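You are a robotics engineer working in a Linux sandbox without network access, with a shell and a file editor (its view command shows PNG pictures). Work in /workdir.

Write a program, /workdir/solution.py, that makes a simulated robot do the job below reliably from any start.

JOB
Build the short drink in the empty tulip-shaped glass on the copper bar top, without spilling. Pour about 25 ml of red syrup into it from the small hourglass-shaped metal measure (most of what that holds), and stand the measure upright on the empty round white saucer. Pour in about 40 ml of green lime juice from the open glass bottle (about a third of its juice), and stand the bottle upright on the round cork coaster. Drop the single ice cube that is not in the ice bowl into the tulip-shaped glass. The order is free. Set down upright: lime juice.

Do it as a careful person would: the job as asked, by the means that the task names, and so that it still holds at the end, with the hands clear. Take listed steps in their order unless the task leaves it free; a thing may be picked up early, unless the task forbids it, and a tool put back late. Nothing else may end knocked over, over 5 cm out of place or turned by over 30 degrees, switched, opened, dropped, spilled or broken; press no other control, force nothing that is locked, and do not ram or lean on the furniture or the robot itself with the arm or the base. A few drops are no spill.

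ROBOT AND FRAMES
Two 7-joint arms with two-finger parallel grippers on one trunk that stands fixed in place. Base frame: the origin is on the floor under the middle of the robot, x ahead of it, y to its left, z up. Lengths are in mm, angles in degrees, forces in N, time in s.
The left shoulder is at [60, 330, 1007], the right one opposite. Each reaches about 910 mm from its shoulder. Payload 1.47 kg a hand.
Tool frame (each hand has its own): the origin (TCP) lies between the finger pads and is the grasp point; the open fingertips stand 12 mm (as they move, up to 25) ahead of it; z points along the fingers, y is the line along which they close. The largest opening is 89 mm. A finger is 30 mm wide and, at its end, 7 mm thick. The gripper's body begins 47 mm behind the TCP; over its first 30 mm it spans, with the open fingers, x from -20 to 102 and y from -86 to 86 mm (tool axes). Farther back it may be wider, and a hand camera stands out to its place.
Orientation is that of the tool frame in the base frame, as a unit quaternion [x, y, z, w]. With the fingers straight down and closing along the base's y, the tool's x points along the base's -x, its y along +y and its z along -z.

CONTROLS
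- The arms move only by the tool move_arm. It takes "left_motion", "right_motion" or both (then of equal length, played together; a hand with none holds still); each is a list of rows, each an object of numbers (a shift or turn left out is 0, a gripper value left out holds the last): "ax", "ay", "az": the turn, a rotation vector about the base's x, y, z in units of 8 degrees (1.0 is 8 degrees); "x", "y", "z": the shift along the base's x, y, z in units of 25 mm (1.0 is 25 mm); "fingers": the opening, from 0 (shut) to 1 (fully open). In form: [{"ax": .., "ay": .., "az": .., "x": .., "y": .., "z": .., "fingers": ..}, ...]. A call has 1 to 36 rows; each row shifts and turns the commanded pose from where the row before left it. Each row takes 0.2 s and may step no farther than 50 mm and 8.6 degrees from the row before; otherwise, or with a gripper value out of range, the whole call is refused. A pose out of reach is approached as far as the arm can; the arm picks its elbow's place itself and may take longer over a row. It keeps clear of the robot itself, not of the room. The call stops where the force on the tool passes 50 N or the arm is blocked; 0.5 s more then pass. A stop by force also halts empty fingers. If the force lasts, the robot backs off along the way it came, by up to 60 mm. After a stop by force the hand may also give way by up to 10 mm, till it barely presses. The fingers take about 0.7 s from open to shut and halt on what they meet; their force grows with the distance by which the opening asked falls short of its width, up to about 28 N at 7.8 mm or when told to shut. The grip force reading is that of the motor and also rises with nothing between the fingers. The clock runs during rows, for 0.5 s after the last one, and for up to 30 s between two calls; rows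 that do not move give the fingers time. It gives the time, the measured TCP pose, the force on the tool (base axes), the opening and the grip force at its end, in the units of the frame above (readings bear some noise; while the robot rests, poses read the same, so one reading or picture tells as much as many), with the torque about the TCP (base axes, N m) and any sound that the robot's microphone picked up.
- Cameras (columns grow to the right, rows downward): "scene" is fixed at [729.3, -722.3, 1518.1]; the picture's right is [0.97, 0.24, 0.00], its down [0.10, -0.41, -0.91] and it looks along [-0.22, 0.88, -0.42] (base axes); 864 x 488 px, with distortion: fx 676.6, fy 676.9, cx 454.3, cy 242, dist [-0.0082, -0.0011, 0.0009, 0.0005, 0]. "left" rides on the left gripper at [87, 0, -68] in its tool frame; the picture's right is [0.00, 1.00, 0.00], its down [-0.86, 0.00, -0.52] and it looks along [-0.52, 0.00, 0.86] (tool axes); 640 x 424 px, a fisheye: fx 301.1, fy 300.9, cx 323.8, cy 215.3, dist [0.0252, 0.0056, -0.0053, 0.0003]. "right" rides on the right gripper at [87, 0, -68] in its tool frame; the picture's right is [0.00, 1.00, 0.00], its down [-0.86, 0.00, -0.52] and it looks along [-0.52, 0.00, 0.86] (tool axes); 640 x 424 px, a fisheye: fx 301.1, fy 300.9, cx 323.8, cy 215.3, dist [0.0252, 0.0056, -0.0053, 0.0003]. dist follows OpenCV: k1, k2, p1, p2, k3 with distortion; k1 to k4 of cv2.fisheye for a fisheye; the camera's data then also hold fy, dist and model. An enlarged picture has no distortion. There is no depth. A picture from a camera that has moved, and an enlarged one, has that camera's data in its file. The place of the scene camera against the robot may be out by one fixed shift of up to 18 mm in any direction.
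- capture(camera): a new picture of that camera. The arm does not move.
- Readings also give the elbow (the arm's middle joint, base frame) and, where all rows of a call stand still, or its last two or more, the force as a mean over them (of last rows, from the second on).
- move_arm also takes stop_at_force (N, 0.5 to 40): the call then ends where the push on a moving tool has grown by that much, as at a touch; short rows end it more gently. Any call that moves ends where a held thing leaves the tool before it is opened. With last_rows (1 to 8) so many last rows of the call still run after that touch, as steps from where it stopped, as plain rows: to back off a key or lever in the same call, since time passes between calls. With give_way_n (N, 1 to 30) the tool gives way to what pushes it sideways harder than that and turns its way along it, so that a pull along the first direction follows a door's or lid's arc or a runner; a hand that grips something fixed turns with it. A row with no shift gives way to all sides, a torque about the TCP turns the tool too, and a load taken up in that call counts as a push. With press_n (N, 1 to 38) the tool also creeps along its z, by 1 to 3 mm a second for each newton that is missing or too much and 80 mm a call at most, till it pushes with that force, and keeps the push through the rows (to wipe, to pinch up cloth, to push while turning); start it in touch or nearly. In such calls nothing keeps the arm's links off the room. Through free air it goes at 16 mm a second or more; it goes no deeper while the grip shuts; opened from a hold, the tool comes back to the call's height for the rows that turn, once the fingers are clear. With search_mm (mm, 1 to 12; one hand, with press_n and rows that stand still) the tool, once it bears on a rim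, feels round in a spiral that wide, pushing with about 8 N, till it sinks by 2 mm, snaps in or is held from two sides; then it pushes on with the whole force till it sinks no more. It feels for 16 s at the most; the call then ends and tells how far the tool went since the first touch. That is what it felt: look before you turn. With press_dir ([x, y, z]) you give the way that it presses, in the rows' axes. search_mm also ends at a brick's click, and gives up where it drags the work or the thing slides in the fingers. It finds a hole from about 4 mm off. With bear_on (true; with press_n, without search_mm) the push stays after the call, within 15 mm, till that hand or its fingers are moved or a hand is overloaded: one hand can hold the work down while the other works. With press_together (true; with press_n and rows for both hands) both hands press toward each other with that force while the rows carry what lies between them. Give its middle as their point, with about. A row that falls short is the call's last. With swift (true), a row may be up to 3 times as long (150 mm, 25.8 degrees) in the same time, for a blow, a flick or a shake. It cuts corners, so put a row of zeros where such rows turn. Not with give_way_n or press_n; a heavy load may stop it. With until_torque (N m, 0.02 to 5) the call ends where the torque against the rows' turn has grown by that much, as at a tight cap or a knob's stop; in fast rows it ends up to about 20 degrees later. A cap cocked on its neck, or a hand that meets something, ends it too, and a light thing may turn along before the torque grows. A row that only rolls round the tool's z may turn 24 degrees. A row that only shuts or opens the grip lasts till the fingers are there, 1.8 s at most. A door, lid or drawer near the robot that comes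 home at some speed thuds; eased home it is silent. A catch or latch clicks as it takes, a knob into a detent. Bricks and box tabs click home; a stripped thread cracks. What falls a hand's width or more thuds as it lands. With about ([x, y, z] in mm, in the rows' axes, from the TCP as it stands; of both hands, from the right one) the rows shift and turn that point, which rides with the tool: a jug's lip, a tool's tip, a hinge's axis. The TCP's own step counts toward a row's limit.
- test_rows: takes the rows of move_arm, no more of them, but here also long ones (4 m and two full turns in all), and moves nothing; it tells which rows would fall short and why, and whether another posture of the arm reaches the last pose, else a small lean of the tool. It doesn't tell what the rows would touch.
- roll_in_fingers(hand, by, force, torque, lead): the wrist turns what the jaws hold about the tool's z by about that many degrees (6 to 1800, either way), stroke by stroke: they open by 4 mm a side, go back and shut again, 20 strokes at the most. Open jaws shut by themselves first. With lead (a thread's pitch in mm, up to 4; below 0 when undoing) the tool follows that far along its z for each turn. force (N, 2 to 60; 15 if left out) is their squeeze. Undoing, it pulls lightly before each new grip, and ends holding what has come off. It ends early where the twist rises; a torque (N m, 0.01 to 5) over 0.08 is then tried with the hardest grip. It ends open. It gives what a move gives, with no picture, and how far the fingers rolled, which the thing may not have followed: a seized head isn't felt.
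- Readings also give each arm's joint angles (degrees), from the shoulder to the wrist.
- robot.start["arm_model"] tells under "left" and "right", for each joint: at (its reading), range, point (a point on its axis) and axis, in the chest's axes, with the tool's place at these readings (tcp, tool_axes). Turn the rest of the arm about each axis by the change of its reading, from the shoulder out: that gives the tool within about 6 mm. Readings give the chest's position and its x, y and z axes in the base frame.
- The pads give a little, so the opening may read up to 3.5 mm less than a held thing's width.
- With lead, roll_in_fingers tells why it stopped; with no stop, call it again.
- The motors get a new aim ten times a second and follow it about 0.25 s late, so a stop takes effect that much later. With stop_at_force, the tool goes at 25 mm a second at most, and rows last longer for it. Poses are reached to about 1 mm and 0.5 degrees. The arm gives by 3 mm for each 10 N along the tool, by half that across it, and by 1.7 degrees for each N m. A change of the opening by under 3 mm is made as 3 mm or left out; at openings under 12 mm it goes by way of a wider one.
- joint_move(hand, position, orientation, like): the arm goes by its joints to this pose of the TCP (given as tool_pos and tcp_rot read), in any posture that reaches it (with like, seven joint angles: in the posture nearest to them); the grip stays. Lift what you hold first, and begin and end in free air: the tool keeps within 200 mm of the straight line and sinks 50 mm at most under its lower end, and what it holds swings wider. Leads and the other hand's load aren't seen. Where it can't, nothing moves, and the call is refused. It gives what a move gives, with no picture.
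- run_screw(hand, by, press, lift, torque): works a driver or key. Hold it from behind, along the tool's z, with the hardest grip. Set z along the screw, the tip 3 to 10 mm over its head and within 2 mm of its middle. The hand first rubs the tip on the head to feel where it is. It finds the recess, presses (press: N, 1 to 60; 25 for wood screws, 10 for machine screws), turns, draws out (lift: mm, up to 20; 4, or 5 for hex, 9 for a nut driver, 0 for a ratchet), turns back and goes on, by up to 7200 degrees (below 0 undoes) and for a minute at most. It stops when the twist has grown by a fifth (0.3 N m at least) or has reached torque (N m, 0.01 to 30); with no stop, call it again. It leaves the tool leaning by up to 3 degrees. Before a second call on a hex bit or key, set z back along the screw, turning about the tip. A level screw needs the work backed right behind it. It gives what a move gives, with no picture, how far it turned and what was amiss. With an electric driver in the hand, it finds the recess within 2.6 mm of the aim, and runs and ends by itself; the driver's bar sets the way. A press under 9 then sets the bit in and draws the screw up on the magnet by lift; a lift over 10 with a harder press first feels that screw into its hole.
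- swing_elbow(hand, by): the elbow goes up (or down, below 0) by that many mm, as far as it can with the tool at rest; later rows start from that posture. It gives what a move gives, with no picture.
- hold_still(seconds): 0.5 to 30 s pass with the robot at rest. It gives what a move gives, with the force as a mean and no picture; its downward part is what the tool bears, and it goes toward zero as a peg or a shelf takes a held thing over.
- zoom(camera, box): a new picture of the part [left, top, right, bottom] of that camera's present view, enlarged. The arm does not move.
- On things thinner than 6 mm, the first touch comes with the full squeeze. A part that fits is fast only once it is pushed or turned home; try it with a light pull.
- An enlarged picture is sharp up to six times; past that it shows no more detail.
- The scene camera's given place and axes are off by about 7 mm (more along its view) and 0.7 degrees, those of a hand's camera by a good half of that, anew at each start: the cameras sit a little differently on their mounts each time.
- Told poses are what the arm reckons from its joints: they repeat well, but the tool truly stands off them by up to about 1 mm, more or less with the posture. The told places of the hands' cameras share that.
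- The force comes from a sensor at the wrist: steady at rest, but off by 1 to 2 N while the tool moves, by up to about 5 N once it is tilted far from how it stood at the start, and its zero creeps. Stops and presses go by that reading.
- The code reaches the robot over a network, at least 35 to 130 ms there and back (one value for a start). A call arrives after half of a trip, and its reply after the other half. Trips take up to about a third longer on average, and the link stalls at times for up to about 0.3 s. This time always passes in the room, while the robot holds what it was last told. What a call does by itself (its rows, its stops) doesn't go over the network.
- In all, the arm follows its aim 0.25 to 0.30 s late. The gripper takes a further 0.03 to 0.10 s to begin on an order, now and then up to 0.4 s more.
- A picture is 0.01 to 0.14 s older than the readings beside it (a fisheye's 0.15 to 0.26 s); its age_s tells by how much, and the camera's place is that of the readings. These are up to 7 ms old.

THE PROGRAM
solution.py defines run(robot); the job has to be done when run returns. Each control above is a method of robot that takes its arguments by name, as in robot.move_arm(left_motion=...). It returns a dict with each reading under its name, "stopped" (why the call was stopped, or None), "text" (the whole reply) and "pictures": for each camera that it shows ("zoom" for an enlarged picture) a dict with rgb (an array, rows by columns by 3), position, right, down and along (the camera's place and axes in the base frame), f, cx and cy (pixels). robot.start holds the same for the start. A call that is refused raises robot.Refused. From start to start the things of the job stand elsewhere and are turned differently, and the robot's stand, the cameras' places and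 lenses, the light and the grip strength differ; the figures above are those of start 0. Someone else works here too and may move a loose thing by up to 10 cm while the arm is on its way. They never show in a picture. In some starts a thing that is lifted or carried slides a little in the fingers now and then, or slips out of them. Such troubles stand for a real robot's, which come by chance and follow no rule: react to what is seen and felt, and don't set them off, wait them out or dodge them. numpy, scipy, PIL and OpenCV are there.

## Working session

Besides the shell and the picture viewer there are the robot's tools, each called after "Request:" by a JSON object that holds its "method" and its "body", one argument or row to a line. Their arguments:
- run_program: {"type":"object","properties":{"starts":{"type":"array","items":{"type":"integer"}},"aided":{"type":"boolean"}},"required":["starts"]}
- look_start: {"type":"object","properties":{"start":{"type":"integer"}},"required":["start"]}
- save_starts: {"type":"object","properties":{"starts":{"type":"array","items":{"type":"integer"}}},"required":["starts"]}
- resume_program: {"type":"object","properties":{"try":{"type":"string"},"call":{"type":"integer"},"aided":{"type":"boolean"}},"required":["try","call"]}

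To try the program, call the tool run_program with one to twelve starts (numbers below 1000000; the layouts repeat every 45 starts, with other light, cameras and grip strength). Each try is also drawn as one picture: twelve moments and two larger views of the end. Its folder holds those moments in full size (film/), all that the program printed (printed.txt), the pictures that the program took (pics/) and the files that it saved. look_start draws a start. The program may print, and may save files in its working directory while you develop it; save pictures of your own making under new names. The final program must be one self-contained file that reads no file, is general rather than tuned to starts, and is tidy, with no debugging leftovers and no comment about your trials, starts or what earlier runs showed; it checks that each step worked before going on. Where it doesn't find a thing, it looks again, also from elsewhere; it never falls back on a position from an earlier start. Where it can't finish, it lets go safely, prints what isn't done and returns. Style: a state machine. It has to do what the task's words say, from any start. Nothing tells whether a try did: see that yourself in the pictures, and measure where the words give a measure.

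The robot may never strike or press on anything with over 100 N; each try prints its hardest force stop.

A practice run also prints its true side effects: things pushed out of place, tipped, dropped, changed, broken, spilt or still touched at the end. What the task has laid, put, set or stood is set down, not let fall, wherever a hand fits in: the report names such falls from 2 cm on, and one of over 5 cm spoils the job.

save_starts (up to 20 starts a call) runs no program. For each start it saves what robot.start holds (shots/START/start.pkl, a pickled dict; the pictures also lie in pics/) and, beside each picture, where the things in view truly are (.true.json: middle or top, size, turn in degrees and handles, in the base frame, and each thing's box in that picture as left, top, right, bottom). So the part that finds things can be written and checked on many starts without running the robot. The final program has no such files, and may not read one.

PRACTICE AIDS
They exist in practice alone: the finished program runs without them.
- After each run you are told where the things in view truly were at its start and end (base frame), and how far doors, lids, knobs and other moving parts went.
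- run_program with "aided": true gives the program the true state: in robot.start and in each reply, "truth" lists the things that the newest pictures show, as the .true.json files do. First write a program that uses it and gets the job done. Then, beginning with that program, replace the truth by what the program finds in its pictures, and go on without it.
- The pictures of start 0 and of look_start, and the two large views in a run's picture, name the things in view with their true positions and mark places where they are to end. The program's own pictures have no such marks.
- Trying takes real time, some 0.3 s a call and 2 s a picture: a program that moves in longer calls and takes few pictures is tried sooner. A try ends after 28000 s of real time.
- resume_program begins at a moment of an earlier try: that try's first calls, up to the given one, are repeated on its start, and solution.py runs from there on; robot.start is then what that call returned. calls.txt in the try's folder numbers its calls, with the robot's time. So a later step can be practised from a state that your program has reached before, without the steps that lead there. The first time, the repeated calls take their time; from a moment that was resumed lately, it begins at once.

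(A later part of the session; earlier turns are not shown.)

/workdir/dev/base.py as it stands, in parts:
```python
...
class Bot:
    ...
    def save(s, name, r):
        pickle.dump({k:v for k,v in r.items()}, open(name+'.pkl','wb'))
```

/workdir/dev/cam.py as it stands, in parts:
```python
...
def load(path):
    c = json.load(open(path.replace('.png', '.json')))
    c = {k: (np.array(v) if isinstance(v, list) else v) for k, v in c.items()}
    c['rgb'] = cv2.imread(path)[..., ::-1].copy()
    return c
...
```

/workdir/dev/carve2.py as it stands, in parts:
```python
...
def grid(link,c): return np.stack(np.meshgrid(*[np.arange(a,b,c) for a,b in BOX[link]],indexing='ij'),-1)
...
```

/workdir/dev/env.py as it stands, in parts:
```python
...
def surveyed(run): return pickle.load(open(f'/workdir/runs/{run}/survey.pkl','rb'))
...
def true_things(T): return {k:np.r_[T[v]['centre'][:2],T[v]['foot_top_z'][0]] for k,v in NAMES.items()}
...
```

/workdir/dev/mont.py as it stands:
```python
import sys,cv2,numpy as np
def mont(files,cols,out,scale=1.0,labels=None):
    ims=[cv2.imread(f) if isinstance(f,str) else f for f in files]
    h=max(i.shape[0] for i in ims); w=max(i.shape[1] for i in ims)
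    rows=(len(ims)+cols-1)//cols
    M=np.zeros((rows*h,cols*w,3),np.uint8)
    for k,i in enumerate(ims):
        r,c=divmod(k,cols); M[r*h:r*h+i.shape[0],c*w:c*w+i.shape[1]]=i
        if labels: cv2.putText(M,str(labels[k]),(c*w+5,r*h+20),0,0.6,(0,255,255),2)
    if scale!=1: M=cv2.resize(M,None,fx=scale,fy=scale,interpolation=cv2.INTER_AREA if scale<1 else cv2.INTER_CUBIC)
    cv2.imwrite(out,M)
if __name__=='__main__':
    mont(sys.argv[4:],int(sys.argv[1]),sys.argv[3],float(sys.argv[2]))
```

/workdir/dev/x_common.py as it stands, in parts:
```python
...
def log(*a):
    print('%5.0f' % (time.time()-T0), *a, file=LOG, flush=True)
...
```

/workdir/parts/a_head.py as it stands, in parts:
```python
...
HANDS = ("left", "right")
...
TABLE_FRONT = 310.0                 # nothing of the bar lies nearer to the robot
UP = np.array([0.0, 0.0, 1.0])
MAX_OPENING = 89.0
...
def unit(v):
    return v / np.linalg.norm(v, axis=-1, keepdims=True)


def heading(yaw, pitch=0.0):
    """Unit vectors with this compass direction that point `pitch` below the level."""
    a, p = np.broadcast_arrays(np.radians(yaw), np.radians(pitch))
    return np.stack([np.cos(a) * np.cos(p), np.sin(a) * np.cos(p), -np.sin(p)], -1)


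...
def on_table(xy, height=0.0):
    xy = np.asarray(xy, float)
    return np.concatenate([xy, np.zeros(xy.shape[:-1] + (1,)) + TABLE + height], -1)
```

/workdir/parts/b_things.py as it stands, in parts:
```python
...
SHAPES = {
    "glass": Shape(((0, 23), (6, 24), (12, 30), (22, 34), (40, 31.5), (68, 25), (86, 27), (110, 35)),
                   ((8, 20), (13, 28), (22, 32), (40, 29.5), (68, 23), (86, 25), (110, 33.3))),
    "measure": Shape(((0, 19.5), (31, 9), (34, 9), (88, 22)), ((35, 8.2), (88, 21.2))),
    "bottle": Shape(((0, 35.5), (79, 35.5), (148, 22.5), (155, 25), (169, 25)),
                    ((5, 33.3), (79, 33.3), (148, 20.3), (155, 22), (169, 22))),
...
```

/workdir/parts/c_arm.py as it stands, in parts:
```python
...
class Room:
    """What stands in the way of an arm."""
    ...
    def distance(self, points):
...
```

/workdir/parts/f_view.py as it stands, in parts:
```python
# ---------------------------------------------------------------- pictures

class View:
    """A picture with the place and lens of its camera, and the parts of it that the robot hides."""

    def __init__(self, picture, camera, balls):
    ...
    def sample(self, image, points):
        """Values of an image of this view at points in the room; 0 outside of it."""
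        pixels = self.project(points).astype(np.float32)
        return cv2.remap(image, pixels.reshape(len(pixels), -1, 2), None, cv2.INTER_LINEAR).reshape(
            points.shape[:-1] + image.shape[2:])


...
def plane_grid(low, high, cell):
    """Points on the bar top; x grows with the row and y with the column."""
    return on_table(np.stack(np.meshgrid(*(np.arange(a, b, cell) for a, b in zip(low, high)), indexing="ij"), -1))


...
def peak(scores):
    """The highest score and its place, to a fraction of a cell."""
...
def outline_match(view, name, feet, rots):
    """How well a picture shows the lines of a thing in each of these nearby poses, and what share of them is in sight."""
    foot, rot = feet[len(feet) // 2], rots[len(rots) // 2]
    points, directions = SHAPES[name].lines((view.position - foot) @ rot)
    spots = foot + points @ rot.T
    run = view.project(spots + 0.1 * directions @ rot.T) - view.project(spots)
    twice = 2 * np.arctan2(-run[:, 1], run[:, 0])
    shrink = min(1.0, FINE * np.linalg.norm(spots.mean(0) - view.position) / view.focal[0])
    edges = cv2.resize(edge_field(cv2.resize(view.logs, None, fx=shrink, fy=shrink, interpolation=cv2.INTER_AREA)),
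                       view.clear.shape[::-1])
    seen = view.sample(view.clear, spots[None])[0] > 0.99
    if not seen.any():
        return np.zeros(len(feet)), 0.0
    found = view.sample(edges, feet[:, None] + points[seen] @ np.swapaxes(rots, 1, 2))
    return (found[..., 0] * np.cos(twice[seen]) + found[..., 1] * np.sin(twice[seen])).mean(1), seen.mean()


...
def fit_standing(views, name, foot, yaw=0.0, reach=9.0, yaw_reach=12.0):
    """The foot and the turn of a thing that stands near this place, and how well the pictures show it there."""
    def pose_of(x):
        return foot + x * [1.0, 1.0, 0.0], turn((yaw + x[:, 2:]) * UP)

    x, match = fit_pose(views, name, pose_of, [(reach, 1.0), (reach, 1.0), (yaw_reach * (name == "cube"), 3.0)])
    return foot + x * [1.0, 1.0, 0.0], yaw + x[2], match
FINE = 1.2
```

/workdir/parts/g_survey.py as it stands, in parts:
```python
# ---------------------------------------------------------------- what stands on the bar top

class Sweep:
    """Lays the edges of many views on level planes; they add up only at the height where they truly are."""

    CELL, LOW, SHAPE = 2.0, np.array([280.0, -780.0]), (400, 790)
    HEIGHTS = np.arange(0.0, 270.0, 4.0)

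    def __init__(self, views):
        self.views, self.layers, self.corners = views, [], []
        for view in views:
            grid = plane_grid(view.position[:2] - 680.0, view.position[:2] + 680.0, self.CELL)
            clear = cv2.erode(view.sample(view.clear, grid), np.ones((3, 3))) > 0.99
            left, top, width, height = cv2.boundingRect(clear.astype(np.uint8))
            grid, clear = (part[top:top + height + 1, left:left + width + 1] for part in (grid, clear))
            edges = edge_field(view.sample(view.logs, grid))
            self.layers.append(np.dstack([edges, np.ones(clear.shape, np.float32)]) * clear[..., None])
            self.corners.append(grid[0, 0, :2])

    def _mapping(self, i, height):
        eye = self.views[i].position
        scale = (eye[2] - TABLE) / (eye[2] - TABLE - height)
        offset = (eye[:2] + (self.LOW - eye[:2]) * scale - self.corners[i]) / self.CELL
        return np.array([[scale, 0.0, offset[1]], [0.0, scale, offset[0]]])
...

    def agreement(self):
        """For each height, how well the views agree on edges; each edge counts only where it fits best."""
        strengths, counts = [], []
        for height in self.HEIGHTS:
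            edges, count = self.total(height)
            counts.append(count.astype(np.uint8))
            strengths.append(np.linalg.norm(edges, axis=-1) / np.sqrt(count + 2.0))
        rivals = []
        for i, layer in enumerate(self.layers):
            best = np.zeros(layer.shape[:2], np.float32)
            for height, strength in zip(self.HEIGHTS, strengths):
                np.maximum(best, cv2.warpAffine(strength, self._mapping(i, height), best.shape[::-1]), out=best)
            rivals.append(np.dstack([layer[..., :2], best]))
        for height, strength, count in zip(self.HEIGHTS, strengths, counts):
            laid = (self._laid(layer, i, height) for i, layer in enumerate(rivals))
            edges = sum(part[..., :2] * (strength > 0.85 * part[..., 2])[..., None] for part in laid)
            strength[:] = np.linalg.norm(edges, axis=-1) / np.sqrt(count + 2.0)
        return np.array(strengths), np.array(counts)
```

View /workdir/view/a.png

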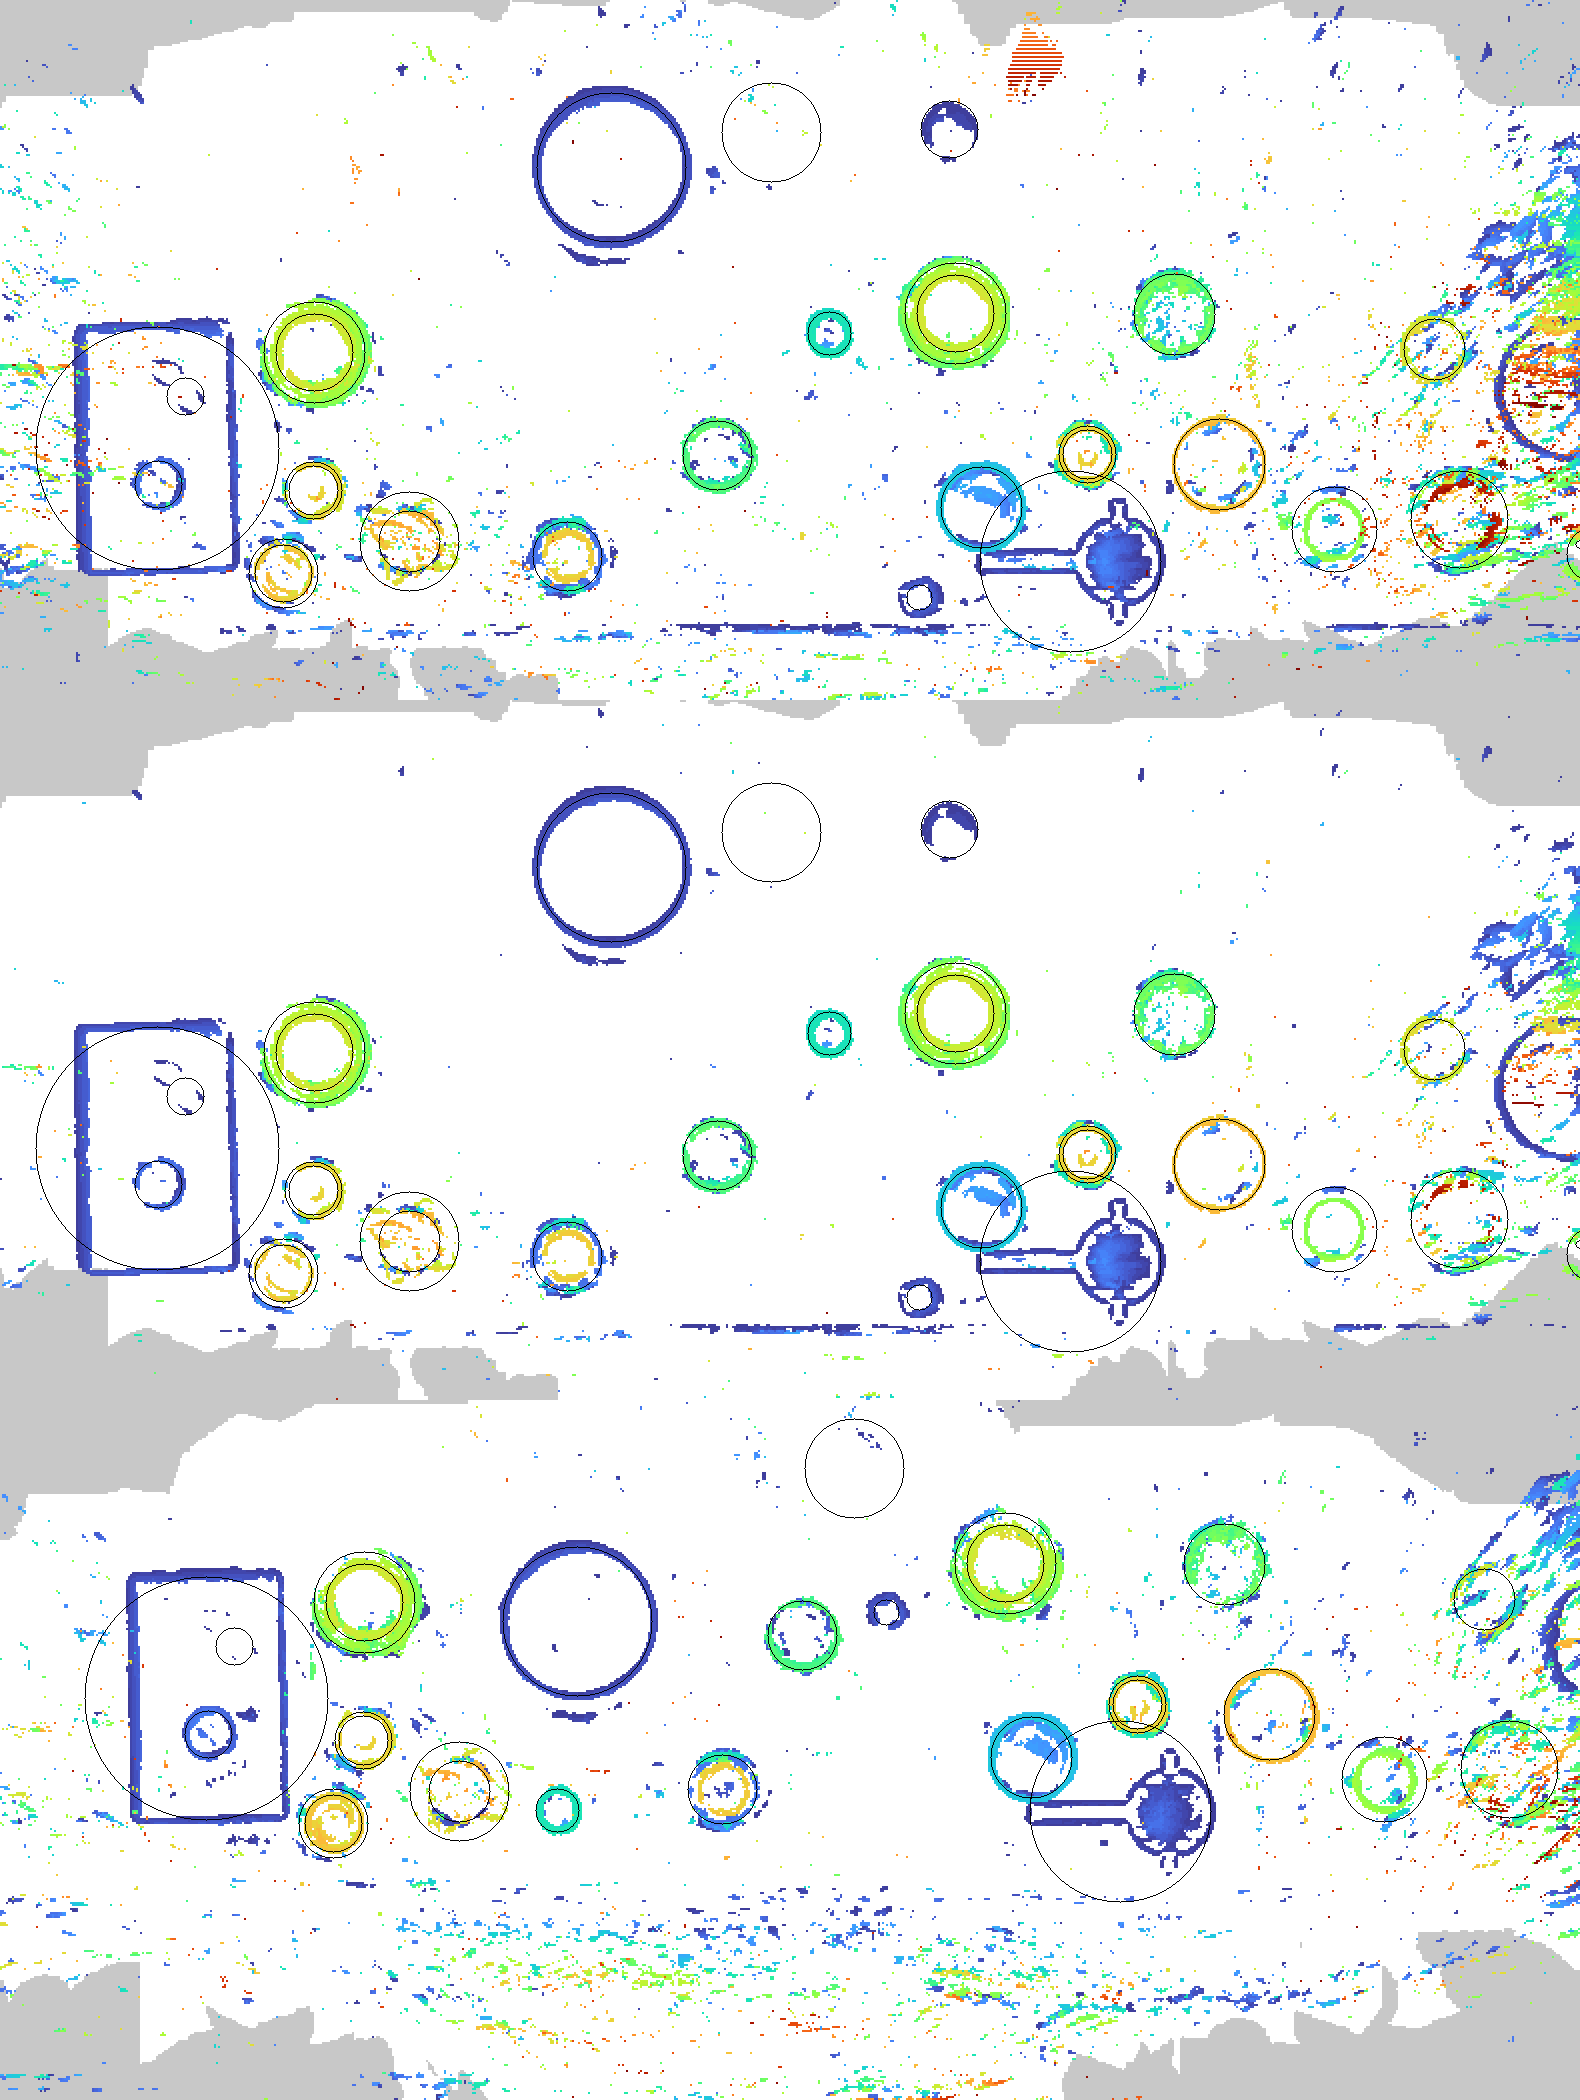

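```bash
cd /workdir; export OMP_NUM_THREADS=1 OPENBLAS_NUM_THREADS=1; python3 - <<'E'
p='parts/f_view.py'; s=open(p).read()
s=s.replace("FINE = 1.2\n","").replace("FINE * np.linalg","GRAIN * np.linalg")
s=s.replace("# ---------------------------------------------------------------- pictures\n","# ---------------------------------------------------------------- pictures\n\nGRAIN = 1.2     # pixels to a mm, at the most, at which outlines are sought\n\n")
open(p,'w').write(s)
p='parts/g_survey.py'; s=open(p).read()
s=s.replace('''# ---------------------------------------------------------------- what stands on the bar top
''','''# ---------------------------------------------------------------- what stands on the bar top

COPPER, WHITE, CORK, LIME = (0.0, 0.0, 0.0), (-0.33, -0.35, 0.36), (-0.15, -0.05, 0.25), (-0.22, -0.02, -0.06)


@dataclass(frozen=True)
class Look:
    """How a thing is known from above. Tints are log(red/green), log(green/blue) and half the log brightness."""
    ring: tuple         # height and radius of its plainest rim
    tints: tuple        # (height, radius, tint against the bar top) of circles on or round it
    least: float        # score from which it counts as found


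LOOKS = {
    "glass": Look((110, 34), ((105, 20, COPPER),), 0.19),
    "measure": Look((88, 21.5), (), 0.24),
    "bottle": Look((169, 24), ((169, 14, COPPER), (14, 18, LIME)), 0.17),
    "cube": Look((25, 14), ((22, 7, WHITE), (0, 34, COPPER)), 0.15),
    "coaster": Look((6, 50), ((6, 35, CORK),), 0.3),
    "saucer": Look((20, 74.5), ((12, 55, WHITE),), 0.35),
}

''')
s=s.replace('''            self.corners.append(grid[0, 0, :2])
''','''            self.corners.append(grid[0, 0, :2])
        middle = plane_grid((450.0, -500.0), (900.0, 500.0), 10.0)
        self.copper = {hand: np.median(np.concatenate([view.sample(view.logs, middle)[view.sample(view.clear, middle) > 0.99]
                                                       for view in views if view.camera == hand]), 0) for hand in HANDS}
''')
s=s.replace('''    def agreement(self):''','''    def tint(self, points):
        """The usual tint that the steeper views show at these points."""
        logs = [view.sample(view.logs, points[None])[0][(view.sample(view.clear, points[None])[0] > 0.99)
                                                        & (unit(view.position - points)[:, 2] > 0.6)]
                - self.copper[view.camera] for view in self.views]
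        logs = np.concatenate(logs) @ np.array([[1, -1, 0], [0, 1, -1], [1 / 6, 1 / 6, 1 / 6]]).T
        return np.median(logs, 0) if len(logs) else np.full(3, np.inf)

    def find(self, name, stands=()):
        """The foot and the turn of a thing that stands on the bar top or on one of these stands; None if it is not seen."""
        look, best = LOOKS[name], (LOOKS[name].least, None)
        for base in (0.0, STAND_HEIGHT)[:1 + bool(stands)]:
            rings = self.rings(look.ring[0] + base, look.ring[1])
            for _ in range(5):
                clarity, index = peak(rings)
                cv2.circle(rings, (int(index[1]), int(index[0])), 15, 0.0, -1)
                foot = on_table(self.LOW + index * self.CELL, base)
                top = foot + look.ring[0] * UP
                views = [view for view in self.views if view.sample(view.clear, np.array([[foot, top]])).min() > 0.99]
                if not views or any(np.linalg.norm(foot - stand) < 35.0 for stand in stands) != (base > 0):
                    continue
                views.sort(key=lambda view: np.linalg.norm(view.position - top))
                fitted, yaw, match = fit_standing(views[:6], name, foot, reach=4.0, yaw_reach=45.0)
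                amiss = sum(np.sum((self.tint(foot + z * UP + r * heading(np.arange(0, 360, 20.0))) - tint) ** 2)
                            for z, r, tint in look.tints)
                score = (clarity + match) / 2 * np.exp(-amiss / 0.45 ** 2)
                if score > best[0]:
                    best = score, ((foot + fitted) / 2, yaw)
        return best[1]

    def clutter(self, things):
        """The height of all but these things, on the grid of the room; what no view shows counts as tall."""
        strength, counts = self.agreement()
        front = np.argmax(np.median(strength[0, :130, 190:-190], 1)) + 6       # the near edge of the bar top
        solid = strength > 0.8
        solid[self.HEIGHTS < 14.0] = solid[:, :front] = False
        level, row, column = np.nonzero(solid)
        points = on_table(self.LOW + np.c_[row, column] * self.CELL, self.HEIGHTS[level])
        solid[solid] = np.all([SHAPES[name].distance(foot, points) > 12.0 for name, foot in things.items()], 0)
        clusters = ndimage.label(ndimage.maximum_filter(solid, (3, 4, 4)))[0][solid]
        solid[solid] = np.bincount(clusters)[clusters] >= 60
        tops = np.zeros(self.SHAPE, np.float32)
        for level, height in enumerate(self.HEIGHTS):
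            rims = cv2.morphologyEx(solid[level:].any(0).astype(np.uint8), cv2.MORPH_CLOSE, np.ones((7, 7)))
            holes = ndimage.label(rims == 0)[0]
            tops[(rims > 0) | (np.bincount(holes.ravel()) < 2500)[holes]] = height * 1.12
        tops[front:][counts[4, front:] < 2] = TALLEST
        rows, columns = (np.round((axis - low) / self.CELL).astype(int) for axis, low in zip(Room.GRID, self.LOW))
        heights = cv2.dilate(tops, np.ones((2, 2)))[np.ix_(rows.clip(0, self.SHAPE[0] - 1), columns.clip(0, self.SHAPE[1] - 1))]
        return np.minimum(heights, TALLEST)

    def agreement(self):''')
open(p,'w').write(s)
p='parts/a_head.py'; s=open(p).read()
s=s.replace("UP = np.array","TALLEST = 265.0                     # nothing on the bar top is taller\nSTAND_HEIGHT = 6.0                  # of the coaster, and of the well of the saucer\nUP = np.array")
open(p,'w').write(s)
E
cat > /tmp/b.py <<'E'
exec(open('/workdir/dev/env.py').read())
ims=[]
for run in sys.argv[1:]:
    d=np.load(f'/tmp/agree_{run}.npz'); T=surveyed(run)[1]; sw=Sweep.__new__(Sweep); sw.agreement=lambda:(d['A'].astype(np.float32),d['C'])
    t=time.time(); H=sw.clutter(true_things(T)); print(run,time.time()-t); np.save(f'/tmp/H_{run}.npy',H)
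    im=cv2.applyColorMap((H*255/270).astype(np.uint8),cv2.COLORMAP_TURBO); im[H<1]=255
    im=cv2.resize(im,None,fx=2,fy=2,interpolation=cv2.INTER_NEAREST)
    for k,t in T.items():
        c=t['centre']; cv2.circle(im,(int((c[1]+802)/2),int((c[0]-198)/2)),int(max(t['size'][:2])/4),(0,0,0),1)
    ims.append(im[::-1,::-1].copy())
mont(ims,2,'view/a.png',labels=sys.argv[1:])
E
python3 /tmp/b.py 029_start{6,7,8,9} 031_start{13,14,15,17}
```

```text
Traceback (most recent call last):
  File "/tmp/b.py", line 5, in <module>
    t=time.time(); H=sw.clutter(true_things(T)); print(run,time.time()-t); np.save(f'/tmp/H_{run}.npy',H)
                     ~~~~~~~~~~^^^^^^^^^^^^^^^^
  File "/workdir/parts/g_survey.py", line 104, in clutter
    points = on_table(self.LOW + np.c_[row, column] * self.CELL, self.HEIGHTS[level])
  File "/workdir/parts/a_head.py", line 77, in on_table
    return np.concatenate([xy, np.zeros(xy.shape[:-1] + (1,)) + TABLE + height], -1)
                               ~~~~~~~~~~~~~~~~~~~~~~~~~~~~~~~~~~~~~~~^~~~~~~~
numpy._core._exceptions._ArrayMemoryError: Unable to allocate 18.4 GiB for an array with shape (49654, 49654) and data type float64
```

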